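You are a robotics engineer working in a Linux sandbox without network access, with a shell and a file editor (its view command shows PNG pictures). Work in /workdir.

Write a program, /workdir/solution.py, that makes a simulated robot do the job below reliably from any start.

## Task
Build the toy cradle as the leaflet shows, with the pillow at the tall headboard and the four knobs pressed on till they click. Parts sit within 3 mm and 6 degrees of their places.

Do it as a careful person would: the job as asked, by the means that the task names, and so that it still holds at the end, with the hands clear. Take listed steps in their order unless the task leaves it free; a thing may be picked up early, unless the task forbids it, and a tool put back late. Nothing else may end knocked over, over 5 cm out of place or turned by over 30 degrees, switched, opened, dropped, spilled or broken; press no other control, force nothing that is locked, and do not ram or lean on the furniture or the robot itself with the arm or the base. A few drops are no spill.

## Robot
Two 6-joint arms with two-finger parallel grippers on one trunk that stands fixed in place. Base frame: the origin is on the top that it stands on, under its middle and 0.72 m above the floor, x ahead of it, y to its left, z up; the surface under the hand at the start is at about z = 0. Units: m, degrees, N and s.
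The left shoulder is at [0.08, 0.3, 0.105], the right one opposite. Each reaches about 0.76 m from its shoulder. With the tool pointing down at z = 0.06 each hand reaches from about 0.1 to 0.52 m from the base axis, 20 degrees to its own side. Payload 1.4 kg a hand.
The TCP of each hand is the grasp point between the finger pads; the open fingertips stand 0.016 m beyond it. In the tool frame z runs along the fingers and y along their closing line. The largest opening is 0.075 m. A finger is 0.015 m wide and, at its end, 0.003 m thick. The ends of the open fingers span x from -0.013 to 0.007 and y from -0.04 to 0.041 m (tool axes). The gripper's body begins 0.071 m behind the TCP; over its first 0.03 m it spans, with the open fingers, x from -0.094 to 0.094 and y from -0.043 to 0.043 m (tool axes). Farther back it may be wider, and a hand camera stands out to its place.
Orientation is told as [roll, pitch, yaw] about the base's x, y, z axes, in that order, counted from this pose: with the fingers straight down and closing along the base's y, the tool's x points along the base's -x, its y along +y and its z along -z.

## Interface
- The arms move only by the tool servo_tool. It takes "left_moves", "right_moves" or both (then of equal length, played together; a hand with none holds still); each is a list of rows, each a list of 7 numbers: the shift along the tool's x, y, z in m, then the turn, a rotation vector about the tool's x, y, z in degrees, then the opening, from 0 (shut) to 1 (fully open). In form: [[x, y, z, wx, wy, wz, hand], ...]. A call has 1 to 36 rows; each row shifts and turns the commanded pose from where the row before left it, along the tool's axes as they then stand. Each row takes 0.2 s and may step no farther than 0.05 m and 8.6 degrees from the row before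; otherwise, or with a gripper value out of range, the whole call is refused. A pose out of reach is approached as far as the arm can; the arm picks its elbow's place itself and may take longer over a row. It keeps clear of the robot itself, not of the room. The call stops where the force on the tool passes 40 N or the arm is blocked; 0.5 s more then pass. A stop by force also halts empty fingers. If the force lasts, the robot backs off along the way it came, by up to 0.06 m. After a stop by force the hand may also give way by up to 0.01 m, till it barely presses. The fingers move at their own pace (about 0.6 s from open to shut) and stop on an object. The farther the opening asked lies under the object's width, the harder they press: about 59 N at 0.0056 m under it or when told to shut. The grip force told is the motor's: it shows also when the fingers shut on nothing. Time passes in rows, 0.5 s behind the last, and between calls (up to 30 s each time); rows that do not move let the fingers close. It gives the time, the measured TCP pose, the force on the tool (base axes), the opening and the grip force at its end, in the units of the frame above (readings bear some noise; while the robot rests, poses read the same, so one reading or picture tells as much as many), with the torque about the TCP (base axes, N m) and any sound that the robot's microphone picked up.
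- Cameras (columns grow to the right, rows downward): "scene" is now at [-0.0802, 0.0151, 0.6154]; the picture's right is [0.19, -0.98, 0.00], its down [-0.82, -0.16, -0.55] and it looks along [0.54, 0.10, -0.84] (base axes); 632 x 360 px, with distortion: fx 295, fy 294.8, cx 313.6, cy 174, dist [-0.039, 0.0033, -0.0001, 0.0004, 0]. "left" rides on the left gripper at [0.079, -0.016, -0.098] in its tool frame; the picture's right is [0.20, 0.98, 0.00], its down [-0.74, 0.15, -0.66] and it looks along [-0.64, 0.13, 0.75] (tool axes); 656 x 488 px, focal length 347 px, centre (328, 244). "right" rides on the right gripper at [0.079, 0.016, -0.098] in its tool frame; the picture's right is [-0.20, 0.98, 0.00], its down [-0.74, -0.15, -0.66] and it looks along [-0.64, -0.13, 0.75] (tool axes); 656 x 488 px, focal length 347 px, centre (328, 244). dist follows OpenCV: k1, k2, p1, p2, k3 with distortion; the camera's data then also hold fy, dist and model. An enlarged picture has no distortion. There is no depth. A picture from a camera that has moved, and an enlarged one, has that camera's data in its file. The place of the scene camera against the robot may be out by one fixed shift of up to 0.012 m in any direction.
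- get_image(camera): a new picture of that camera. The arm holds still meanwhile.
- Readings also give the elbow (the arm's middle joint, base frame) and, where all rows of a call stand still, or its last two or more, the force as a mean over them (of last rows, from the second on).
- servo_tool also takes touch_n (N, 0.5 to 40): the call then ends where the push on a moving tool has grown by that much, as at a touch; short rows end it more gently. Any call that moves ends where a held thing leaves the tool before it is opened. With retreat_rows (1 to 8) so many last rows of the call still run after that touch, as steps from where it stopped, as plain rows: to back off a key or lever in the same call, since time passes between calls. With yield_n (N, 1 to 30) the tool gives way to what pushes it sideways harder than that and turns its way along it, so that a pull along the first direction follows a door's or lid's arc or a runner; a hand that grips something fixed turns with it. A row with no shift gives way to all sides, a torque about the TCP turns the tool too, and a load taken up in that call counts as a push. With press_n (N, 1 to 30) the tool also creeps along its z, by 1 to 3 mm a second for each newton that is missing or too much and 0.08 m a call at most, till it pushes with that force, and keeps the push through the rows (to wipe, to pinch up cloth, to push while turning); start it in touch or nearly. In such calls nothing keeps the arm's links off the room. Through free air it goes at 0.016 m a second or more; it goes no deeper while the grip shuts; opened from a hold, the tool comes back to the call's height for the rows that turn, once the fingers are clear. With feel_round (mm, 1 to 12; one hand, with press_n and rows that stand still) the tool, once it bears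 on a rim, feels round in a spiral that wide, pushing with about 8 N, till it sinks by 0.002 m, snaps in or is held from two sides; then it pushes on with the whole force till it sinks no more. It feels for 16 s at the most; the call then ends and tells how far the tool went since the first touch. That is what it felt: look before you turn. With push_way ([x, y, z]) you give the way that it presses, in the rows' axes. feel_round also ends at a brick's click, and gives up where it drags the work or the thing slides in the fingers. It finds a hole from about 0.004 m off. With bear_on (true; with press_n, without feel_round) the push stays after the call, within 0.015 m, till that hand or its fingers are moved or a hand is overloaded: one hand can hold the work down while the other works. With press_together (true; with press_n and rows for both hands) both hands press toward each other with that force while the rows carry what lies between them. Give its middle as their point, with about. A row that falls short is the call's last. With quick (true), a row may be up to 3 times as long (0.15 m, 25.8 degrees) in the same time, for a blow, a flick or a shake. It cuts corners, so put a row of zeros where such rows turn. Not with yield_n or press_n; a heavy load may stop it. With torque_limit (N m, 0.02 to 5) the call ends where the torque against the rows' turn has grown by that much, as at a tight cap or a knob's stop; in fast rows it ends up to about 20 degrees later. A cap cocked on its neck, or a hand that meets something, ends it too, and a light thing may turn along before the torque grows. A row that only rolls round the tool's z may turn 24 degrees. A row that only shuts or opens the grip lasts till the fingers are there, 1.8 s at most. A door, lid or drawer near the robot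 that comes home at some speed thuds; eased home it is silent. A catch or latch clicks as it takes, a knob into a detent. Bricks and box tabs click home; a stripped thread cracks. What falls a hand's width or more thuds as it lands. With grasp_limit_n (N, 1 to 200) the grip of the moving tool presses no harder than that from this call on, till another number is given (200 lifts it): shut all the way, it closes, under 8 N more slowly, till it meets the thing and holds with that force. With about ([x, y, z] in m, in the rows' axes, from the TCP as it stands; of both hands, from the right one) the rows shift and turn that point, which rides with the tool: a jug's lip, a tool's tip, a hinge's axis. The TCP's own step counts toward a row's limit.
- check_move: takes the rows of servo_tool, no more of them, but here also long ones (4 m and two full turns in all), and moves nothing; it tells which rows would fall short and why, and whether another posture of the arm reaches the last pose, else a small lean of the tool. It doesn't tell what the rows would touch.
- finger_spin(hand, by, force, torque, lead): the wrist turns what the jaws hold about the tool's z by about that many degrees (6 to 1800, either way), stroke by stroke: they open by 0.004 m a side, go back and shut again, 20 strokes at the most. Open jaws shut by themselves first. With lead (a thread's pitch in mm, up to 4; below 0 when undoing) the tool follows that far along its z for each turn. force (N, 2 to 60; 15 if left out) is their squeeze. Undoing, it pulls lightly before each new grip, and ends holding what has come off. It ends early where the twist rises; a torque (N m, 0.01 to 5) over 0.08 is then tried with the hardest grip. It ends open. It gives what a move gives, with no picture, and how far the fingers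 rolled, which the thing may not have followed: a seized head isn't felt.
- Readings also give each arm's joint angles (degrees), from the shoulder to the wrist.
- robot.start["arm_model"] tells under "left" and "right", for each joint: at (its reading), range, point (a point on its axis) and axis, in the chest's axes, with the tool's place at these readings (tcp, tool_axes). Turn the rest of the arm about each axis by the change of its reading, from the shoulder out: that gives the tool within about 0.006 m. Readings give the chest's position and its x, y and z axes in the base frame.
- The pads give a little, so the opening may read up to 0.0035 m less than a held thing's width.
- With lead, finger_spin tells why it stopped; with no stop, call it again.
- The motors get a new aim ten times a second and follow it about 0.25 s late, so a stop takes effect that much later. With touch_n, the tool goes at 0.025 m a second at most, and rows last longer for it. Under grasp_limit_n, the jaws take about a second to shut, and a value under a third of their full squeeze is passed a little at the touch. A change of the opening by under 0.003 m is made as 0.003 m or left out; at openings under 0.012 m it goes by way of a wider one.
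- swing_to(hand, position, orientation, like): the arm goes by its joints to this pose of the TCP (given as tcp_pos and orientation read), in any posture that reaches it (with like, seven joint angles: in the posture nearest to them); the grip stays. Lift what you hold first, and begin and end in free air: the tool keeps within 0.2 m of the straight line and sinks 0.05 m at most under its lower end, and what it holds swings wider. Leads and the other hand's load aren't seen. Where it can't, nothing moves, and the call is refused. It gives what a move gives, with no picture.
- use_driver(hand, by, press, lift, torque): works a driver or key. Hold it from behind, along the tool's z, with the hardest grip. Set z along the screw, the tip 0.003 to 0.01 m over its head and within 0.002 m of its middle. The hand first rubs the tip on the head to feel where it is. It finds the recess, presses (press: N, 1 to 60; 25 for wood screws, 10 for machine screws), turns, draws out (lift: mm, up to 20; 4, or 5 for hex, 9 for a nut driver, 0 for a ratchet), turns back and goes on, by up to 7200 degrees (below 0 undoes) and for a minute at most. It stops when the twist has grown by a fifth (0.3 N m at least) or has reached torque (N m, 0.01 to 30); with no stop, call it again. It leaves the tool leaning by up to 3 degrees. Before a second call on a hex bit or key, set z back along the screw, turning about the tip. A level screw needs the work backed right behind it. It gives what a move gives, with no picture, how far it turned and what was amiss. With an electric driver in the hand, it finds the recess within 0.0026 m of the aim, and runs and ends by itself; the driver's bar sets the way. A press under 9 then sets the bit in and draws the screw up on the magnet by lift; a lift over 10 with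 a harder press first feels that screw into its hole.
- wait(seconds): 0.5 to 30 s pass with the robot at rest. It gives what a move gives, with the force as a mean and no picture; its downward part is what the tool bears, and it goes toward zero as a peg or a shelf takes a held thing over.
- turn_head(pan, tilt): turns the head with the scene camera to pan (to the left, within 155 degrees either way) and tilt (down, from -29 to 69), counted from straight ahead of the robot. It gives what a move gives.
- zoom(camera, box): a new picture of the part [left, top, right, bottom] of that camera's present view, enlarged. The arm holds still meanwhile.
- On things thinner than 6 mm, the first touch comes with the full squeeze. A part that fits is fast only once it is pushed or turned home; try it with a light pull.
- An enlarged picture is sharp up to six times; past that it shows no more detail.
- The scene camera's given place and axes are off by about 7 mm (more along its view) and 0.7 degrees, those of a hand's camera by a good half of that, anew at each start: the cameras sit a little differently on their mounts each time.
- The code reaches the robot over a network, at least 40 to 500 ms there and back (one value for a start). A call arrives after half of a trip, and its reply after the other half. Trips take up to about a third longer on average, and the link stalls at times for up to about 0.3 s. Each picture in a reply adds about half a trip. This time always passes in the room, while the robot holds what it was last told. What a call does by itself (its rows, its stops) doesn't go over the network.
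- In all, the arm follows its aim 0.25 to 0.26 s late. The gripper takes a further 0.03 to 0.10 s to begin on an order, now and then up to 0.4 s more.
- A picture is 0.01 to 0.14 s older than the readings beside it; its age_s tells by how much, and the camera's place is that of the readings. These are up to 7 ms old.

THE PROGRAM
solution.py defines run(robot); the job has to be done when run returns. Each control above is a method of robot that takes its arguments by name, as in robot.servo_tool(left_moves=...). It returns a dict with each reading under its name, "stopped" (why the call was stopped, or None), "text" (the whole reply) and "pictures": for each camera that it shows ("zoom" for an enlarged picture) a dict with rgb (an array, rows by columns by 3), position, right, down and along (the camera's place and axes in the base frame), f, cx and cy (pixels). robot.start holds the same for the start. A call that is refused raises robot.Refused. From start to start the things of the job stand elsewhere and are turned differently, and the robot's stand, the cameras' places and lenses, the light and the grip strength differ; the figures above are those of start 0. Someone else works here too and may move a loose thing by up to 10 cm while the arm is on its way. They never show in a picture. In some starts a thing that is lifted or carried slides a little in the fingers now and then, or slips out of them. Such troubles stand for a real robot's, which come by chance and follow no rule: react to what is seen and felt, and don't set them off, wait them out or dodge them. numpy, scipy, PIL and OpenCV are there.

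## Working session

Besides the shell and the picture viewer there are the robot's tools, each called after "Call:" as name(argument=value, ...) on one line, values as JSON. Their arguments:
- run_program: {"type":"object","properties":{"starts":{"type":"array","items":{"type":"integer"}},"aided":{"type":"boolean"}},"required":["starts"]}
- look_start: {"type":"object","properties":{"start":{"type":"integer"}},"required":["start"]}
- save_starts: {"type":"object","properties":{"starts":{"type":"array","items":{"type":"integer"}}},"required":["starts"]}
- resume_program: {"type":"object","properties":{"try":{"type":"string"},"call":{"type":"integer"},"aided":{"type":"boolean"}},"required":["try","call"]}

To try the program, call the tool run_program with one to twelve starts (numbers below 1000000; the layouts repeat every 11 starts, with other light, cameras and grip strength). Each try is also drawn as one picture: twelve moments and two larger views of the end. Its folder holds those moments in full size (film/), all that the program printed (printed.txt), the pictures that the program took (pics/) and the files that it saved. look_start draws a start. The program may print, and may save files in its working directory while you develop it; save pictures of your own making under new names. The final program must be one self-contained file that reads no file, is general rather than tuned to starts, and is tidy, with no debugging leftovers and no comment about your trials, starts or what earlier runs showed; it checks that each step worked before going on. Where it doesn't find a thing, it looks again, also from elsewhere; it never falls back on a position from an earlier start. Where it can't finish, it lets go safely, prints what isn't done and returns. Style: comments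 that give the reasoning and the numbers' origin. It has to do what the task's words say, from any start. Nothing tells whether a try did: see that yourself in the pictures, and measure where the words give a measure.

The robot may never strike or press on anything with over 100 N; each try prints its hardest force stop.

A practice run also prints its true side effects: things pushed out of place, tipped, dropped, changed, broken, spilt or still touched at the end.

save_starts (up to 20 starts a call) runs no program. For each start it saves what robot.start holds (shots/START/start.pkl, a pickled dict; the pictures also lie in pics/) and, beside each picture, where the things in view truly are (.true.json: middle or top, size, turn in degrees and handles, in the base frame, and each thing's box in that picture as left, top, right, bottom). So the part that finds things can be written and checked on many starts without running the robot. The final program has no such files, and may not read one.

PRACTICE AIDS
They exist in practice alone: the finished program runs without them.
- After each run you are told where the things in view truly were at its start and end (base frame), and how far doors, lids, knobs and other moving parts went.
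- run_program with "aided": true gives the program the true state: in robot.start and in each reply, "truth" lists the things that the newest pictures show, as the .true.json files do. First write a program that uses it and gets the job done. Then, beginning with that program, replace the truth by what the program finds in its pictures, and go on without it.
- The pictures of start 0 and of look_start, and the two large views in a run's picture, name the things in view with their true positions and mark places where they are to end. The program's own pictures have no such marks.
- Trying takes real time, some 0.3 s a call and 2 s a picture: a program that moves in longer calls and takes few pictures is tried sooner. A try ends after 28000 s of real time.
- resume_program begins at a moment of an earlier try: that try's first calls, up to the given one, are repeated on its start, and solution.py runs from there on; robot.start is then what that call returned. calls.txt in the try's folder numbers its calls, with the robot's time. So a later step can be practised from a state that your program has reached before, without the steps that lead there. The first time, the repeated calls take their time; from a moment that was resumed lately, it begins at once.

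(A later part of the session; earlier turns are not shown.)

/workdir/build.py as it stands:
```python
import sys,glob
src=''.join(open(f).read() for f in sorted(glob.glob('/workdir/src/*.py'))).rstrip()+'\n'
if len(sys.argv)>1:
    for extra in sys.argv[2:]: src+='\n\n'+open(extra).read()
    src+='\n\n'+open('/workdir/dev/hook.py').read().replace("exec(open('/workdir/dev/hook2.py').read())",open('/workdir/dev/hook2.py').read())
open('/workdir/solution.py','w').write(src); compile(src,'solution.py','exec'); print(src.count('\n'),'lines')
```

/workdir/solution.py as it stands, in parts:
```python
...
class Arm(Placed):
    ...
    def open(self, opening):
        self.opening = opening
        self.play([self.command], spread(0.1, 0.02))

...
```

```bash
cd /workdir && sed -n 330,620p src/h_job.py
```

```text
                clicks = arm.clicks
                arm.lower(self.home_in(arm, goal, points, HOVER, 0.5 * MM, look) + 5 * MM)
                if height() < ENTRY[kind] - 3 * MM:
                    break
                arm.glide([arm.raised(arm.joints, 1.5 * HOVER)])
                floor.loosen(NUDGED)
                thing.loosen(2 * GRIPPED)
                self.misses += 1
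            else:
                raise Setback("the " + kind + " didn't find its seat")
            self.sink(arm, goal, height)
            # The wrist is too weak to press a knob that is held from the side; that one gets a new grip on its peg.
            if kind == "knob" and thing.grip.from_above():
                return self.press(arm, thing, seat, clicks)
            arm.relax()
            self.release(arm, thing, floor, seat.pose @ frame(turn[:3, :3]), LET_GO)
        floor.loosen(NUDGED)
        return self.check_seat(arm, thing, seat)

    def sink(self, arm, goal, height):
        """Goes straight down to the seat and a little beyond, rocking the joints so that none sticks.

        A rail may hang on the peg of a leaning spindle; small shifts to all sides then let it find the hole.
        """
        for left in np.linspace(height(), -1.5 * MM, 2 + int(height() / (3 * MM)))[1:]:
            arm.shake(arm.aim(goal(left)), [0.9, 0.9])
        for turn in range(0, 360, 90):
            if height() > 3 * MM:
                arm.shake(arm.aim(shift(*rz(turn) @ [3 * MM, 0, 0]) @ goal(-1.5 * MM)), [1.2, 1.2, 1.0, 1.0])
        if height() > 4 * MM:
            raise Setback("a part sticks above its seat")

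    def press(self, arm, thing, seat, clicks):
        """Pushes a knob on, ever harder till it clicks, which tells more than a picture would, and lets go.

        The knobs stand beyond the rockers' flat soles, so a plumb push would rock the cradle. This one
        slants toward the soles, and steers against whatever sideways drift is left.
        """
        rest, start = arm.joints + arm.sag, apply(arm.pose(), PINCH)
        way, steering = self.floor.pose()[:3, :3] @ -np.r_[0.14 * np.sign(seat.pose[:2, 3]), 1], np.zeros(3)
        for force in range(6, 46, 2):
            if arm.clicks > clicks:
                break
            arm.play([rest + arm.wind_up(force * way + steering)] * 2)
            steering += 0.2 / MM * (start - apply(arm.pose(), PINCH)) * [1, 1, 0]
        arm.play([rest] * 2)
        if arm.clicks == clicks:
            raise Setback("the knob didn't click")
        arm.relax()
        self.take(thing, seat)
        self.release(arm, thing, self.floor, seat.pose, IN_ITS_HOLE)
        self.floor.loosen(NUDGED)

    def press_anew(self, thing, seat):
        """Takes hold of a knob that sits loose on its peg, and presses it on."""
        source = Station(self, thing, thing.pose(), False)
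        ways = source.ways([grip for grip in GRIPS["knob"] if grip.from_above()])
        if not ways:
            raise Setback("the knob can't be reached from above")
        _, arm, grip = ways[0]
        clicks = arm.clicks
        self.seize(source, arm, grip)
        self.press(arm, thing, seat, clicks)

    def stroke(self, thing, seat):
        """Slides the mattress home under the fingertips, as they can't grip it in the cradle.

        They press lightly, so that the cradle stays put, and go 3 mm farther, as the foam springs back by that.
        """
        way = self.floor.pose()[:3, :3] @ ((seat.pose - thing.local())[:3, 3] * [1, 1, 0])
        way *= min(norm(way) + 3 * MM, 13 * MM) / max(norm(way), MM)
        _, arm, grip = self.stroking(thing, self.floor.pose() @ seat.pose, way)
        self.strokes += 1
        if not arm:
            raise Setback("the mattress can't be reached")

        def goal():
            return shift(*-way / 2) @ self.floor.pose() @ seat.pose @ grip.hold

        def look():
            self.look([arm.camera], [(self.floor, (NUDGED,))])

        arm.opening = grip.opening
        self.approach(arm, goal(), 0.11, self.floor)
        look()
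        self.descend(arm, goal(), HOVER)
        arm.lower(self.home_in(arm, goal, np.array([[0, 0, FINGERTIP]]), HOVER, MM, look))
        rest, end, force = arm.joints, apply(arm.pose(), PINCH) + way - [0, 0, MM], np.array([0, 0, -3.5])
        for _ in range(12):
            arm.shake(rest + arm.wind_up(force), [0.8, 0.8])
            left = end - apply(arm.pose(), PINCH)
            if left @ way < 0.3 * MM * norm(way):
                break
            force = np.clip(force + 0.2 / MM * left, -6, [6, 6, -3])
        arm.relax()
        self.ascend(arm)
        thing.put(self.floor, seat.pose, LET_FALL)
        self.check_seat(arm, thing, seat)

    def misfit(self, thing, seat):
        """How far a part lies from its seat, as a share of the 3 mm and 6 degrees allowed."""
        offs = [twist(inv(seat.pose @ frame(rz(spin))) @ thing.local()) for spin in SPINS[thing.kind]]
        turns = [1, 1, thing.kind not in TURNED]
        return min(max(norm(off[:3]) / (3 * MM), norm(off[3:] * turns) / (6 * DEG)) for off in offs)

    def allowance(self, thing):
        """The misfit at which a part sits. The mattress is the hardest to measure, and a stroke may not better it."""
        return (0.62, 0.62, SITS, SITS, 0.9, 0.9, 1.2)[self.strokes] if thing.kind == "mattress" else SITS

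    def check_seat(self, arm, thing, seat):
        """A doubtful part gets a second look with the arm out of the way.

        So does the mattress, whose shaded sides would let it pass for askew; that is tried only if it isn't seen flat.
        """
        floor, mattress = (self.floor, (NUDGED, SHOVED)), thing.kind == "mattress"
        pair = [floor, (thing, () if mattress else (ASKEW,))]
        seen = self.look([arm.camera, self.scene], pair)[1]
        if not seen or mattress or self.misfit(thing, seat) > 0.6:
            self.park(arm)
            thing.loosen(LET_FALL * mattress)
            seen = self.look([self.scene], pair)[1] or self.look([self.scene], [floor, (thing, (ASKEW, 2 * ASKEW))])[1] or seen
        if not seen:
            raise lose(thing)
        if thing.kind == "knob" or self.misfit(thing, seat) > self.allowance(thing):
            raise Setback("the " + thing.kind + " doesn't sit right")
        self.take(thing, seat)

    def take(self, thing, seat):
        """Counts a part as built in. Pegs hold it more exactly than any picture tells."""
        thing.seat = seat
        if thing.kind != "mattress":
            spin = heading((inv(seat.pose) @ thing.local())[:3, 0])
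            thing.put(self.floor, seat.pose @ frame(rz(180 * round(spin / 180))), IN_ITS_HOLE)

    # ---- the whole

    def open_seats(self, step):
        """A step's free seats, the farthest first, so that none is reached over."""
        taken = [thing.seat for thing in self.sought]
        return sorted((seat for seat in step if seat not in taken), key=lambda seat: -norm((self.floor.pose() @ seat.pose)[:2, 3]))

    def targets(self, thing, seats):
        return [Station(self, thing, self.floor.pose() @ seat.pose, True) for seat in seats]

    def moves(self, things, seats):
        return [Move(Station(self, thing, thing.pose(), False), target) for thing in things for target in self.targets(thing, seats)]

    def choose_head_end(self):
        """The floor's ends are alike, so the headboard goes where boards and mattress are best got in."""
        costs = []
        for _ in range(2):
            self.floor.put(None, self.floor.pose() @ frame(rz(180)), NUDGED)
            costs.append(sum(min([limit] + [move.cost for move in self.moves(self.of_kind(STEPS[step][0].kind), STEPS[step])])
                             for step, limit in ((0, 50), (1, 50), (3, 8))))
        if costs[0] < costs[1]:
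            self.floor.put(None, self.floor.pose() @ frame(rz(180)), NUDGED)

    def deliver(self, thing, seats):
        """Fits a held part into the first seat that it can reach as it is held; failing that, it needs a new grip."""
        arm, grip, targets = thing.parent, as_held(thing), self.targets(thing, seats)
        seat = next((seat for seat, target in zip(seats, targets) if target.best(arm, grip)[0] < math.inf), None)
        self.fumbles += 1
        if seat and self.fumbles < 6 and self.misses < 8:
            self.fit_in(arm, thing, seat)
        else:
            self.put_aside(thing, targets)

    def fetch(self, things, seats):
        """Picks up the one of these parts that is easiest to bring, if need be to put it down for another grip."""
        moves = self.moves(things, seats)
        move = min(moves, key=lambda move: move.cost)
        source = move.source
        if move.cost > (20 if source.thing.parent else 5):
            self.park(*self.arms)
            targets = [other.target for other in moves if other.source.thing is source.thing]
            cost, arm, grip, spot = self.stopover(source.thing, source.ways(GRIPS[source.thing.kind]), targets, self.scene.whole())
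            if cost + 2 < move.cost:
                self.pick(source, arm, grip)
                self.set_down(arm, source.thing, spot)
                return True
        if move.cost < math.inf:
            self.pick(source, move.arm, move.grip)
            self.deliver(source.thing, [seats[moves.index(move) % len(seats)]])
        return move.cost < math.inf

    def advance(self, step):
        """Does the next thing toward filling a seat of this step."""
        kind = step[0].kind
        needed = [thing for thing in self.sought if not thing.found and thing.kind in ("floor", "holder", kind)]
        if needed:
            self.find(needed)
        if not self.floor.found:
            raise DeadEnd("the cradle's floor isn't to be seen")
        seats, spare = self.open_seats(step), [thing for thing in self.of_kind(kind) if not thing.seat]
        for thing in spare:
            if thing.held():
                with contextlib.suppress(Setback):
                    self.check_hold(thing.parent, thing)
                return self.deliver(thing, seats) if thing.held() else None
            if thing.parent is self.floor:
                seat = min(seats, key=lambda seat: self.misfit(thing, seat))
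                if kind == "knob" and self.misfit(thing, seat) < 1.7:
                    return self.press_anew(thing, seat)
                if self.misfit(thing, seat) <= self.allowance(thing):
                    return self.take(thing, seat)
                if kind == "mattress" and self.misfit(thing, seat) < 4 and self.strokes < 6:
                    return self.stroke(thing, seat)
        # A part on its side needs the most room, so it goes first, to whichever seat suits it.
        lying, standing = [thing for thing in spare if thing.lies()], [thing for thing in spare if not thing.lies()]
        if not any(things and places and self.fetch(things, places)
                   for things, places in ((lying, seats), (standing, seats[:1]), (standing, seats[1:]))):
            for thing in spare:
                if thing.strayed:
                    self.inspect(thing)
            raise DeadEnd("there is no way to bring the " + kind if spare else "no " + kind + " is to be seen")

    def back_off(self):
        """After a setback: lifts the hands clear, and notes what they no longer hold."""
        for arm in self.arms:
            arm.relax()
            thing = self.in_hand(arm)
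            if thing and not thing.grip.holds(arm.width):
                lose(thing)
            self.ascend(arm)

    def persist(self, task, done, tries):
        """Repeats a task till something is done; gives the last trouble if it never is, or at the third dead end."""
        trouble, dead_ends = "it took too many tries", 0
        for _ in range(tries):
            try:
                task()
                if done():
                    return None
            except (Setback, self.robot.Refused) as setback:
                trouble, dead_ends = str(setback), dead_ends + isinstance(setback, DeadEnd)
                with contextlib.suppress(Setback, self.robot.Refused):
                    self.back_off()
                if dead_ends == 3:
                    break
        return trouble

    def assemble(self):
        """Fills the seats in the leaflet's order; gives the trouble that stopped it, if any."""
        for step in STEPS:
            while self.open_seats(step):
                count, self.tried, self.misses, self.strokes = len(self.open_seats(step)), [], 0, 0
                trouble = self.persist(lambda: self.advance(step), lambda: len(self.open_seats(step)) < count, 20)
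                if trouble:
                    return trouble
        return None

    def withdraw(self):
        for thing in self.things:
            if thing.held():
                self.put_aside(thing)
        self.park(*self.arms)

    def audit(self):
        """A last look at the cradle, with the arms away; names the parts that are missing or out of place."""
        faults = [seat.kind + " not fitted" for step in STEPS for seat in self.open_seats(step)]
        built = [thing for thing in self.things if thing.seat]
        if built:
            shot = self.close_up(self.scene, self.floor)
            self.see(shot, self.scene, self.floor, (NUDGED, SHOVED))
            for thing in built:
                thing.loosen(spread(0.7, 1))
                if self.see(shot, self.scene, thing) == 0 or self.misfit(thing, thing.seat) > 1:
                    faults.append(thing.kind + " seems out of place")
        return faults

    def finish(self, trouble=None):
        trouble = trouble or self.assemble()
        self.persist(self.withdraw, lambda: True, 4)
        faults = self.audit()
        print("Not done: " + ", ".join(faults) + ("; " + trouble if trouble else "") if faults else "The cradle is built.")

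    def build(self):
        trouble = self.persist(self.survey, lambda: self.floor.found, 3)
        if not trouble:
            self.choose_head_end()
        self.finish(trouble and "the cradle's floor wasn't found")


def run(robot):
    Builder(robot).build()
```

```bash
cd /workdir && python3 build.py && python3 -c "import ast;ast.parse(open('solution.py').read())" && grep -c "" solution.py && grep -n "open(" solution.py | grep -v "arm.open\|def open" ; head -30 solution.py; ls dev/resume.txt
```

```text
2077 lines
2077
import contextlib
import itertools
import math

import cv2
import numpy as np
from scipy.spatial import ConvexHull
from scipy.spatial.transform import Rotation

MM = 0.001
DEG = math.pi / 180


# ---------------------------------------------------------------- poses

def rot(vector):
    return cv2.Rodrigues(np.asarray(vector, float))[0]


def rotvec(matrix):
    return Rotation.from_matrix(matrix).as_rotvec()


def rx(angle):
    return rot([angle * DEG, 0, 0])


def ry(angle):
    return rot([0, angle * DEG, 0])
ls: cannot access 'dev/resume.txt': No such file or directory
```

Call:
run_program(starts=[28,29])

```text
start 28: the program ran to its end; ended at 1874 s after 772 calls; force stops 0; side effects: none; picture: runs/044_start28/film.png
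truly, at the start (base frame, m): cradle floor middle [0.308, 0.108, 0.018], turned -90.0 degrees; headboard middle [0.311, 0.393, 0.054], turned -118.0 degrees; footboard middle [0.287, 0.349, 0.053], turned -118.0 degrees; spindle middle [0.237, 0.319, 0.048], turned -118.0 degrees; spindle middle [0.291, 0.291, 0.048], turned -118.0 degrees; spindle middle [0.216, 0.278, 0.048], turned -118.0 degrees; spindle middle [0.269, 0.25, 0.048], turned -118.0 degrees; cradle mattress middle [0.522, -0.249, 0.013], turned -92.0 degrees; cradle rail middle [0.432, 0.037, 0.005], turned 78.0 degrees; cradle rail middle [0.161, -0.013, 0.005], turned -113.0 degrees; cradle knob middle [0.234, -0.12, 0.012], turned -142.0 degrees; cradle knob middle [0.363, -0.12, 0.012], turned 3.0 degrees; cradle knob middle [0.35, -0.246, 0.012], turned -61.0 degrees; cradle knob middle [0.169, -0.261, 0.012], turned -28.0 degrees; peg holder middle [0.278, 0.33, 0.008], turned -118.0 degrees; soother middle [0.388, 0.49, 0.015], turned -90.0 degrees
truly, at the end (base frame, m): cradle floor middle [0.308, 0.109, 0.018], turned -91.0 degrees; headboard middle [0.308, 0.193, 0.074], turned -90.0 degrees; footboard middle [0.307, 0.025, 0.073], turned -90.0 degrees; spindle middle [0.263, 0.137, 0.068], turned -121.0 degrees; spindle middle [0.353, 0.136, 0.068], turned -136.0 degrees; spindle middle [0.262, 0.081, 0.068], turned 164.0 degrees; spindle middle [0.352, 0.08, 0.068], turned -150.0 degrees; cradle mattress middle [0.308, 0.109, 0.049], turned -91.0 degrees; cradle rail middle [0.262, 0.109, 0.107], turned 89.0 degrees; cradle rail middle [0.352, 0.108, 0.107], turned -90.0 degrees; cradle knob middle [0.353, 0.192, 0.124], turned -99.0 degrees; cradle knob middle [0.352, 0.024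, 0.124], turned 17.0 degrees; cradle knob middle [0.263, 0.193, 0.124], turned -1.0 degrees; cradle knob middle [0.262, 0.025, 0.124], turned 44.0 degrees; right doll leg middle [0.22, 0.555, 0.016], turned -90.0 degrees; left doll leg middle [0.296, 0.555, 0.016], turned -90.0 degrees
The cradle is built.

start 29: the program ran to its end; ended at 1599 s after 690 calls; force stops 0; side effects: none; picture: runs/044_start29/film.png
truly, at the start (base frame, m): cradle floor middle [0.287, -0.144, 0.018], turned 137.0 degrees; headboard middle [0.258, 0.171, 0.054], turned -87.0 degrees; footboard middle [0.261, 0.122, 0.053], turned -87.0 degrees; spindle middle [0.234, 0.07, 0.048], turned -87.0 degrees; spindle middle [0.294, 0.073, 0.048], turned -87.0 degrees; spindle middle [0.237, 0.024, 0.048], turned -87.0 degrees; spindle middle [0.297, 0.027, 0.048], turned -87.0 degrees; cradle mattress middle [0.495, -0.482, 0.013], turned -172.0 degrees; cradle rail middle [0.233, -0.375, 0.005], turned -102.0 degrees; cradle rail middle [0.319, -0.396, 0.005], turned -89.0 degrees; cradle knob middle [0.378, -0.304, 0.012], turned 34.0 degrees; cradle knob middle [0.4, -0.378, 0.012], turned 128.0 degrees; cradle knob middle [0.149, -0.445, 0.012], turned -116.0 degrees; cradle knob middle [0.245, -0.554, 0.012], turned 78.0 degrees; voice drum middle [0.438, 0.285, 0.025], turned -90.0 degrees; steel weight middle [0.438, 0.33, 0.025], turned -90.0 degrees
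truly, at the end (base frame, m): cradle floor middle [0.287, -0.144, 0.018], turned 137.0 degrees; headboard middle [0.226, -0.087, 0.074], turned 137.0 degrees; footboard middle [0.348, -0.202, 0.073], turned -43.0 degrees; spindle middle [0.338, -0.13, 0.068], turned -117.0 degrees; spindle middle [0.297, -0.092, 0.068], turned -103.0 degrees; spindle middle [0.277, -0.196, 0.068], turned -103.0 degrees; spindle middle [0.235, -0.158, 0.068], turned -88.0 degrees; cradle mattress middle [0.287, -0.144, 0.049], turned -43.0 degrees; cradle rail middle [0.256, -0.177, 0.107], turned -43.0 degrees; cradle rail middle [0.317, -0.111, 0.107], turned -43.0 degrees; cradle knob middle [0.379, -0.169, 0.124], turned 50.0 degrees; cradle knob middle [0.317, -0.234, 0.124], turned 162.0 degrees; cradle knob middle [0.195, -0.119, 0.124], turned -38.0 degrees; cradle knob middle [0.256, -0.054, 0.124], turned -176.0 degrees; doll head middle [0.278, 0.725, 0.03], turned -90.0 degrees; doll back middle [0.278, 0.825, 0.012], turned -90.0 degrees
The cradle is built.
```

View /workdir/runs/044_start28/film.png

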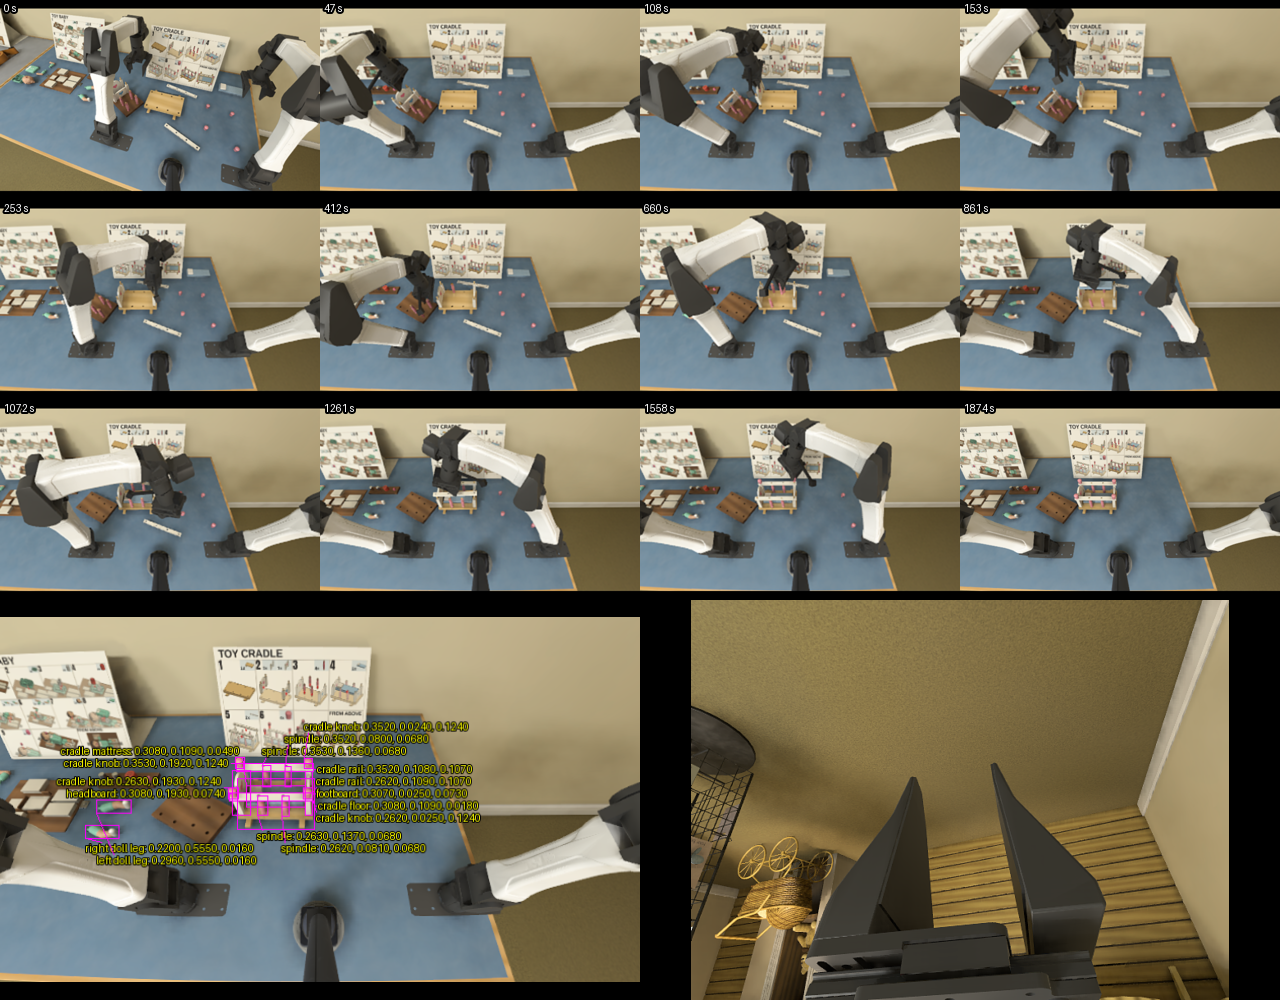

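```bash
cd /workdir && cp solution.py tmp/solution_clean_044.py && cat dev/hook.py dev/hook2.py dev/inject.py dev/st.py dev/off.py sm
```

```text
# dev instrumentation, appended by build.py in dev builds only
import time as _t, pickle as _p, traceback as _tb, os as _os
np.set_printoptions(precision=2,suppress=True,linewidth=200)
_CPU=_t.process_time()+700; _LOG=None; _N=[0]; _CALL=[0]; _CLOCK=[0]
def say(*a):
    global _LOG
    if _LOG is None: _LOG=open('log.txt','w')
    print('%4d'%_CALL[0],*a,file=_LOG,flush=True)
def tw(x): return np.r_[x[:3]*1000,x[3:]/DEG]
def brief(P): return '(%.1f %.1f %.1f yaw %.1f lean %.1f)'%(*(P[:3,3]*1000),heading(P[:3,0]),lean(P))
def label(t): return getattr(t,'kind',None) or getattr(t,'hand',None) or getattr(t,'name','?')
def _draw(fit,txt):
    im=fit.shot.rgb[:,:,::-1].astype(np.uint8).copy(); m=fit.marks
    if len(m)>=8:
        for u,h in zip(m.shot.project(m.points)[0],fit.hits): cv2.circle(im,tuple((u*4).round().astype(int)),4,(0,255,0) if h else (0,0,255),-1,cv2.LINE_AA,2)
    cv2.putText(im,txt,(3,im.shape[0]-6),0,0.5,(0,255,255),1); _os.makedirs('fits',exist_ok=True); cv2.imwrite('fits/%03d.jpg'%_N[0],im,[1,80])
def _wrap(cls,name,after=None,before=None):
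    f=getattr(cls,name)
    def g(*a,**k):
        try:
            if before: before(*a,**k)
        except Exception: say('HOOKERR',_tb.format_exc())
        try: r=f(*a,**k)
        except Exception as e:
            if not getattr(e,'_said',0): e._said=1; say('!!',name,type(e).__name__,e, '' if isinstance(e,Setback) else _tb.format_exc())
            raise
        try:
            if after: after(r,*a,**k)
        except Exception: say('HOOKERR',_tb.format_exc())
        return r
    setattr(cls,name,g)
def _m(fit,w,shot,cam,thing,extra=None):
    _N[0]+=1; t='#%d %s sees %s n=%d sup %.2f fill %.2f sur %.1f%s'%(_N[0],cam.name,label(thing),len(fit.marks),fit.support,fit.fill(),fit.surprise,'' if extra is None else ' +%.0f'%(extra[0]*1000))
    say('     ',t,tw(fit.twist)); _draw(fit,t); _keep(fit,t)
import zlib as _z
_wrap(Shot,'__init__',lambda r,s,p,pose,t: setattr(s,'crc',_z.crc32(np.ascontiguousarray(p['rgb']).tobytes())))
def _keep(fit,t):
    s=fit.shot; _P(open('fits/%03d.pkl'%_N[0],'wb')).dump(dict(t=t,crc=s.crc,f=s.f,middle=s.middle,pose=s.pose,bodies=fit.bodies,others=fit.others,anchor=fit.anchor,prior=fit.prior,twist=fit.twist))
_wrap(World,'measure',_m)
_wrap(World,'see',lambda r,w,s,c,t,*a,**k: r or say('      see ->',r,label(t)))
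_wrap(World,'guesses',lambda r,w,s,k,*a,**kk: say('guess',[('%.2f'%sc,brief(p)) for sc,p in r.items()]))
_wrap(World,'seek',lambda r,w,c,o,t,*a,**k: say('seek',t.kind,r,brief(t.pose())))
class _Spy:
    def __init__(s,r): s._r=r; s.truth={}
    def __getattr__(s,n):
        f=getattr(s._r,n)
        if n in('start','Refused'): return f
        def g(**k):
            if _t.process_time()>_CPU: raise RuntimeError('dev limit')
            r=f(**k); _CALL[0]+=1; _CLOCK[0]=r.get('clock',_CLOCK[0])
            odd=[l for l in r['text'].split('\n') if l and not l.startswith(('left_','right_','chest','head pan','clock','left joints allow','right joints allow'))] if n not in('zoom','get_image') else []
            if odd or r['stopped']: say('   >>',n,r['stopped'],odd)
            if r.get('truth'): s.truth=r['truth']
            return r
        return g
exec(open('/workdir/dev/hook2.py').read())
_run=run
def run(robot):
    t=_t.process_time()
    try: _run(_Spy(robot))
    except Exception as e: say('CRASH',_tb.format_exc()); print('CRASH',repr(e)[:80])
    finally: say('END clock',_CLOCK[0],'cpu %.0f'%(_t.process_time()-t))
def _tr(w,kind,P):
    T=[t for t in (w.robot.truth or []) if t['name'].endswith(kind)]
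    if not T: return ''
    t=min(T,key=lambda t:norm(np.array(t['centre'][:2])-P[:2,3])); return 'TRUE %s yaw %s tilt %s'%(t['centre'],t['yaw'],t.get('tilt'))
def _g(g): h=g.hold; return 'tilt %.0f at %s'%(math.acos(np.clip(-h[2,2],-1,1))/DEG*(1 if h[2,0]<0 else -1),apply(h,[0,0,FINGERTIP])*1000)
def _note(r,a,reply,s): a.force=np.array(reply.get(a.hand+"_mean force") or reply[a.hand+"_wrist_force"])
_wrap(Arm,'note',_note)
_wrap(Builder,'seize',before=lambda w,s,a,g: say('PICK',s.thing.kind,a.hand,'cost %.1f'%(g.cost+s.best(a,g)[0]),_g(g),brief(s.thing.pose())))
_wrap(Builder,'grasp',lambda r,w,a,t,g,h: say('  grasp w %.1f'%(a.width*1000),'off',tw(twist(t.local()@h))))
def _hi(r,w,a,goal,points,*k):
    miss=apply(a.pose_at(a.raised(a.joints,-r)),points)-apply(goal(),points); t=w.in_hand(a)
    say('  home_in left %.1f miss'%(r*1000),(miss[:,:2]*1000).ravel(),'n',_S[0],*(['hold',tw(twist(shift(*-PINCH)@t.local()@inv(_H[0])@shift(*PINCH)))] if t else []))
_S=[0]; _H=[np.eye(4)]
_wrap(Builder,'grasp',lambda r,w,a,t,g,h: _H.__setitem__(0,t.local()))
_wrap(Builder,'home_in',_hi,lambda *a:_S.__setitem__(0,0))
_wrap(Arm,'settle',lambda r,a,j: (_S.__setitem__(0,_S[0]+1),say('    settle err',a.joints-j)))
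_Z=[0]
_wrap(Arm,'lower',lambda r,a,h: say('  lower %.1f went %.1f F'%(h*1000,(_Z[0]-a.pose()[2,3])*1000),a.force),lambda a,h:_Z.__setitem__(0,a.pose()[2,3]))
_wrap(Builder,'sink',lambda r,w,a,g,h: say('  sink h %.1f'%(h()*1000),'off',tw(twist(inv(g(0))@a.pose())),'F',a.force))
_wrap(Builder,'fit_in',before=lambda w,a,t,s: say('FIT',t.kind,s.pose[:3,3]*1000))
_wrap(Builder,'set_down',before=lambda w,a,t,s: say('SETDOWN',t.kind,brief(s)))
_wrap(Builder,'misfit',lambda r,w,t,s: say('  misfit %.2f'%r,t.kind,tw(twist(inv(s.pose)@t.local()))))
_wrap(Builder,'check_seat')
_wrap(Builder,'fetch'); _wrap(Builder,'press'); _wrap(Builder,'stroke',before=lambda *a: say('FIT stroke'))
_wrap(Builder,'put_aside')
_wrap(Builder,'audit',lambda r,w: say('NOTE audit',r) if r else 0,lambda w: say('AUDIT'))
_wrap(Builder,'take',lambda r,w,t,s: say('SITS',t.kind,'floor',brief(w.floor.pose()),_tr(w,'floor',w.floor.pose()),'|',_tr(w,t.kind,t.pose())))
_wrap(Arm,'wind_up',lambda r,a,f: say('    press',f,'pinch',apply(a.pose(),PINCH)*1000,'F',a.force))
_wrap(Planner,'stopover',lambda r,*a: say('stopover',r[0]))
_wrap(Builder,'back_off')
_wrap(Arm,'shut',lambda r,a,f: say('    shut w %.1f'%(a.width*1000)))
import json as _json
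_SEATS=sum(STEPS,[])
_SOL={id(s):'%s:%d'%(k,i) for k,v in SHAPES.items() for i,s in enumerate(v)}
_GR={}
class _P(_p.Pickler):
    def persistent_id(s,o):
        if isinstance(o,_Spy): return 'robot'
        if isinstance(o,Seat): return 'seat %d'%_SEATS.index(o)
        if isinstance(o,Solid) and id(o) in _SOL: return 'solid '+_SOL[id(o)]
        if isinstance(o,Grip) and id(o) in _GR: return 'grip '+_GR[id(o)]
        if isinstance(o,list) and len(o) and isinstance(o[0],Solid):
            for k,v in SHAPES.items():
                if v is o: return 'shape '+k
        if isinstance(o,type) and globals().get(o.__name__) is o and o.__module__==Arm.__module__: return o.__name__
        if isinstance(o,dict) and 'rgb' in o: return 'lens '+_json.dumps({k:v for k,v in o.items() if k in('f','cx','cy','dist')},default=list)
def _save(w,*a):
    _os.makedirs('state',exist_ok=True); _P(open('state/%d.pkl'%_CALL[0],'wb')).dump(w)
def _load(f,robot):
    class U(_p.Unpickler):
        def persistent_load(s,i):
            a,_,b=i.partition(' ')
            if a=='solid': return SHAPES[b.split(':')[0]][int(b.split(':')[1])]
            return robot if a=='robot' else _json.loads(b) if a=='lens' else _SEATS[int(b)] if a=='seat' else SHAPES[b] if a=='shape' else globals()[i]
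    return U(open(f,'rb')).load()
_wrap(Builder,'advance',before=_save)
_run0=run
def run(robot):
    if _os.path.exists('/workdir/dev/resume.txt'):
        r,c=open('/workdir/dev/resume.txt').read().split(); _CALL[0]=int(c)
        w=_load('/workdir/runs/%s/state/%s.pkl'%(r,c),robot); globals().get('RESUME',Builder.finish)(w)
    else: _run0(robot)
# dev only: lets parts drop on purpose, to practise the recovery
import os as _o, json as _j
_CFG=_j.load(open('/workdir/dev/inject.json')); _K=_o.getcwd().split('start')[-1]
_DROPS=[list(d) for d in _CFG.get(_K,[])]   # [kind, nth pick of that kind, mm travelled since the grasp]
_PICKS={}; _ARMED=[None]
_adv0=Builder.advance
class _Done(Exception): pass
def _adv(w,step):
    if STEPS.index(step)>=_CFG.get('until',9): print('reached step',STEPS.index(step)); raise _Done()
    return _adv0(w,step)
Builder.advance=_adv
_grasp0=Builder.grasp
def _grasp(w,arm,thing,grip,hold):
    _grasp0(w,arm,thing,grip,hold); _PICKS[thing.kind]=_PICKS.get(thing.kind,0)+1; _ARMED[0]=None
    for d in _DROPS:
        if d[:2]==[thing.kind,_PICKS[thing.kind]]: _ARMED[0]=[arm,d[2]*MM,thing]
Builder.grasp=_grasp
_play0=Arm.play
def _play(a,commands,*p,**k):
    if _ARMED[0] and _ARMED[0][0] is a and _ARMED[0][2].held():
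        fine=[c for s,e in zip([a.command]+commands,commands) for c in np.linspace(s,e,2+int(np.abs(e-s).max()/3))[1:]]
        at=forward(a.hand,a.command)[:3,3]
        for i,c in enumerate(fine):
            to=forward(a.hand,c)[:3,3]; _ARMED[0][1]-=norm(to-at); at=to
            if _ARMED[0][1]<0:
                thing=_ARMED[0][2]; _ARMED[0]=None
                _play0(a,fine[:i+1],*p,**k); say('NOTE drop',thing.kind,brief(thing.pose()))
                a.opening=min(0.075,thing.grip.width+8*MM); _play0(a,[a.command]*2); a.opening=0.0; _play0(a,[a.command]*4)
                raise Setback('the held thing left the tool')
        return _play0(a,commands,*p,**k)
    return _play0(a,commands,*p,**k)
Arm.play=_play
def RESUME(w):
    for t in w.sought:
        if getattr(t,'lost_at',None) is None: t.lost_at=t.pose()
    w.finish()
# offline access to saved states: exec after off.py
import io
_SEATS=sum(STEPS,[])
def load(run,call,k=0):
    robot=Fake(k)
    class U(pickle.Unpickler):
        def persistent_load(s,i):
            a,_,b=i.partition(' ')
            if a=='solid': return SHAPES[b.split(':')[0]][int(b.split(':')[1])]
            return robot if a=='robot' else json.loads(b) if a=='lens' else _SEATS[int(b)] if a=='seat' else SHAPES[b] if a=='shape' else globals()[i]
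    return U(open(call if run is None else glob.glob('/workdir/runs/%s*/state/%s.pkl'%(run,call))[0],'rb')).load()
def tw(x): return np.r_[x[:3]*1000,x[3:]/DEG]
def draw(fit,s=1):
    im=cv2.resize(fit.shot.rgb[:,:,::-1].astype(np.uint8),None,fx=s,fy=s,interpolation=cv2.INTER_CUBIC); m=fit.marks
    if len(m)>=8:
        for u,h in zip(m.shot.project(m.points)[0],fit.hits): cv2.circle(im,tuple(((u+.5)*s*4-2).round().astype(int)),4,(0,255,0) if h else (0,0,255),-1,cv2.LINE_AA,2)
    return im

import zlib,os
_CRC={}
def picture(run,crc):
    d='/workdir/runs/'+run
    if run not in _CRC:
        if not os.path.exists(d+'/crc.json'): json.dump({zlib.crc32(np.ascontiguousarray(cv2.imread(f)[:,:,::-1]).tobytes()):f for f in glob.glob(d+'/pics/*.png')},open(d+'/crc.json','w'))
        _CRC[run]=json.load(open(d+'/crc.json'))
    return cv2.imread(_CRC[run][str(crc)])[:,:,::-1].copy()
def refit(run,n,prior=None):
    d=load(None,'/workdir/runs/%s/fits/%03d.pkl'%(run,n)); m=d['middle']+.5
    s=shot_of(run,d)
    return Fit(s,d['bodies'],d['others'],d['anchor'],d['prior'] if prior is None else prior),d

_TINT={}; NOTINT=[0]
def shot_of(run,d):
    cam=d['t'].split()[1]; m=d['middle']+.5
    if (run,cam) not in _TINT: _TINT[run,cam]=colour_cast(loadpic('/workdir/runs/%s/pics/000_%s'%(run.replace('027','026'),cam)))
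    return Shot(dict(rgb=picture(run,d['crc']),f=d['f'],cx=m[0],cy=m[1]),d['pose'],_TINT[run,cam]*(1-NOTINT[0]))
import sys,glob,json,pickle,time
sys.path.insert(0,'/workdir/dev')
for f in sorted(glob.glob('/workdir/src/*.py')): exec(compile(open(f).read(),f,'exec'))
from mont import mont
np.set_printoptions(precision=2,suppress=True,linewidth=170)
def campose(p): return frame(Rotation.from_matrix(np.array([p['right'],p['down'],p['along']]).T).as_matrix(),p['position'])
def brief(P): return '(%.0f %.0f %.0f y%.0f)'%(*(P[:3,3]*1000),heading(P[:3,0]))
def loadpic(f):
    p=json.load(open(f+'.json')); p['rgb']=cv2.imread(f+'.png')[:,:,::-1].copy(); return p
class Fake:
    class Refused(Exception): pass
    def __init__(s,k): s.start=pickle.load(open('/workdir/shots/%d/start.pkl'%k,'rb'))
def world(k,cls=None):
    w=(cls or World)(Fake(k)); p=loadpic(sorted(glob.glob('/workdir/runs/013_start%d/pics/*_zoom.png'%k))[0][:-4])
    w.belief.value[w.scene]=campose(p)
    for arm in w.arms:
        s=SIDE[arm.hand]; arm.joints=arm.command=inverse(arm.hand,tool((0.06,s*0.56,0.2),s*90,20))
    return w,Shot(p,campose(p),w.scene.tint)
def truth(k):
    seen=[]
    for x in glob.glob(f'/workdir/shots/{k}/pics/*.true.json'):
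        for t in json.load(open(x))['things']:
            e=(t['name'].replace('cradle ',''),*t['centre'][:2],t['yaw'])
            if e not in seen: seen.append(e)
    if k==1: seen.append(('knob',.262,-.483,0))
    if k==5: seen.append(('knob',.16,-.5,0))
    fb=[e for e in seen if e[0]=='footboard'][0]; H=frame(rz(fb[3]+180),(fb[1],fb[2],0))@shift(-.0211)
    out=[(e[0],frame(rz(e[3]+(180 if e[0]=='mattress' else 0)),(e[1],e[2],0))) for e in seen if e[0] in('floor','mattress','rail','knob')]
    return out+[('holder',H)]
#!/usr/bin/env python3
# sm RUN [start]: one line per try plus the anomalies
import sys,glob,re
for d in sorted(glob.glob('/workdir/runs/%s_start%s'%(sys.argv[1],sys.argv[2] if len(sys.argv)>2 else '*')),key=lambda d:int(d.split('start')[1])):
    try: L=open(d+'/log.txt').read().split('\n')
    except: print(d,'no log'); continue
    sits=''.join(l.split()[2][0] for l in L if ' SITS ' in l); mis=[float(L[i-1].split()[2]) for i,l in enumerate(L) if ' SITS ' in l and 'misfit' in L[i-1]]
    print('==',d.split('/')[-1],sits,'worst misfit %.2f'%max(mis+[0]),'snaps',sum('snap' in l for l in L),[l.strip() for l in L if 'END' in l]); last=''; n=0
    for l in L:
        if re.search(r'PICK|FIT|SETDOWN',l): last=' '.join(l.split()[1:5])[:32]
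        if re.search(r'!!|>> servo_tool stopped|out of reach|thud|CRASH|HOOKERR|seek \w+ (False|None)|SETDOWN|NOTE',l) and 'snap' not in l:
            n+=1
            if n<14: print('  ',re.sub(' +',' ',l)[:170],'<',last)
```

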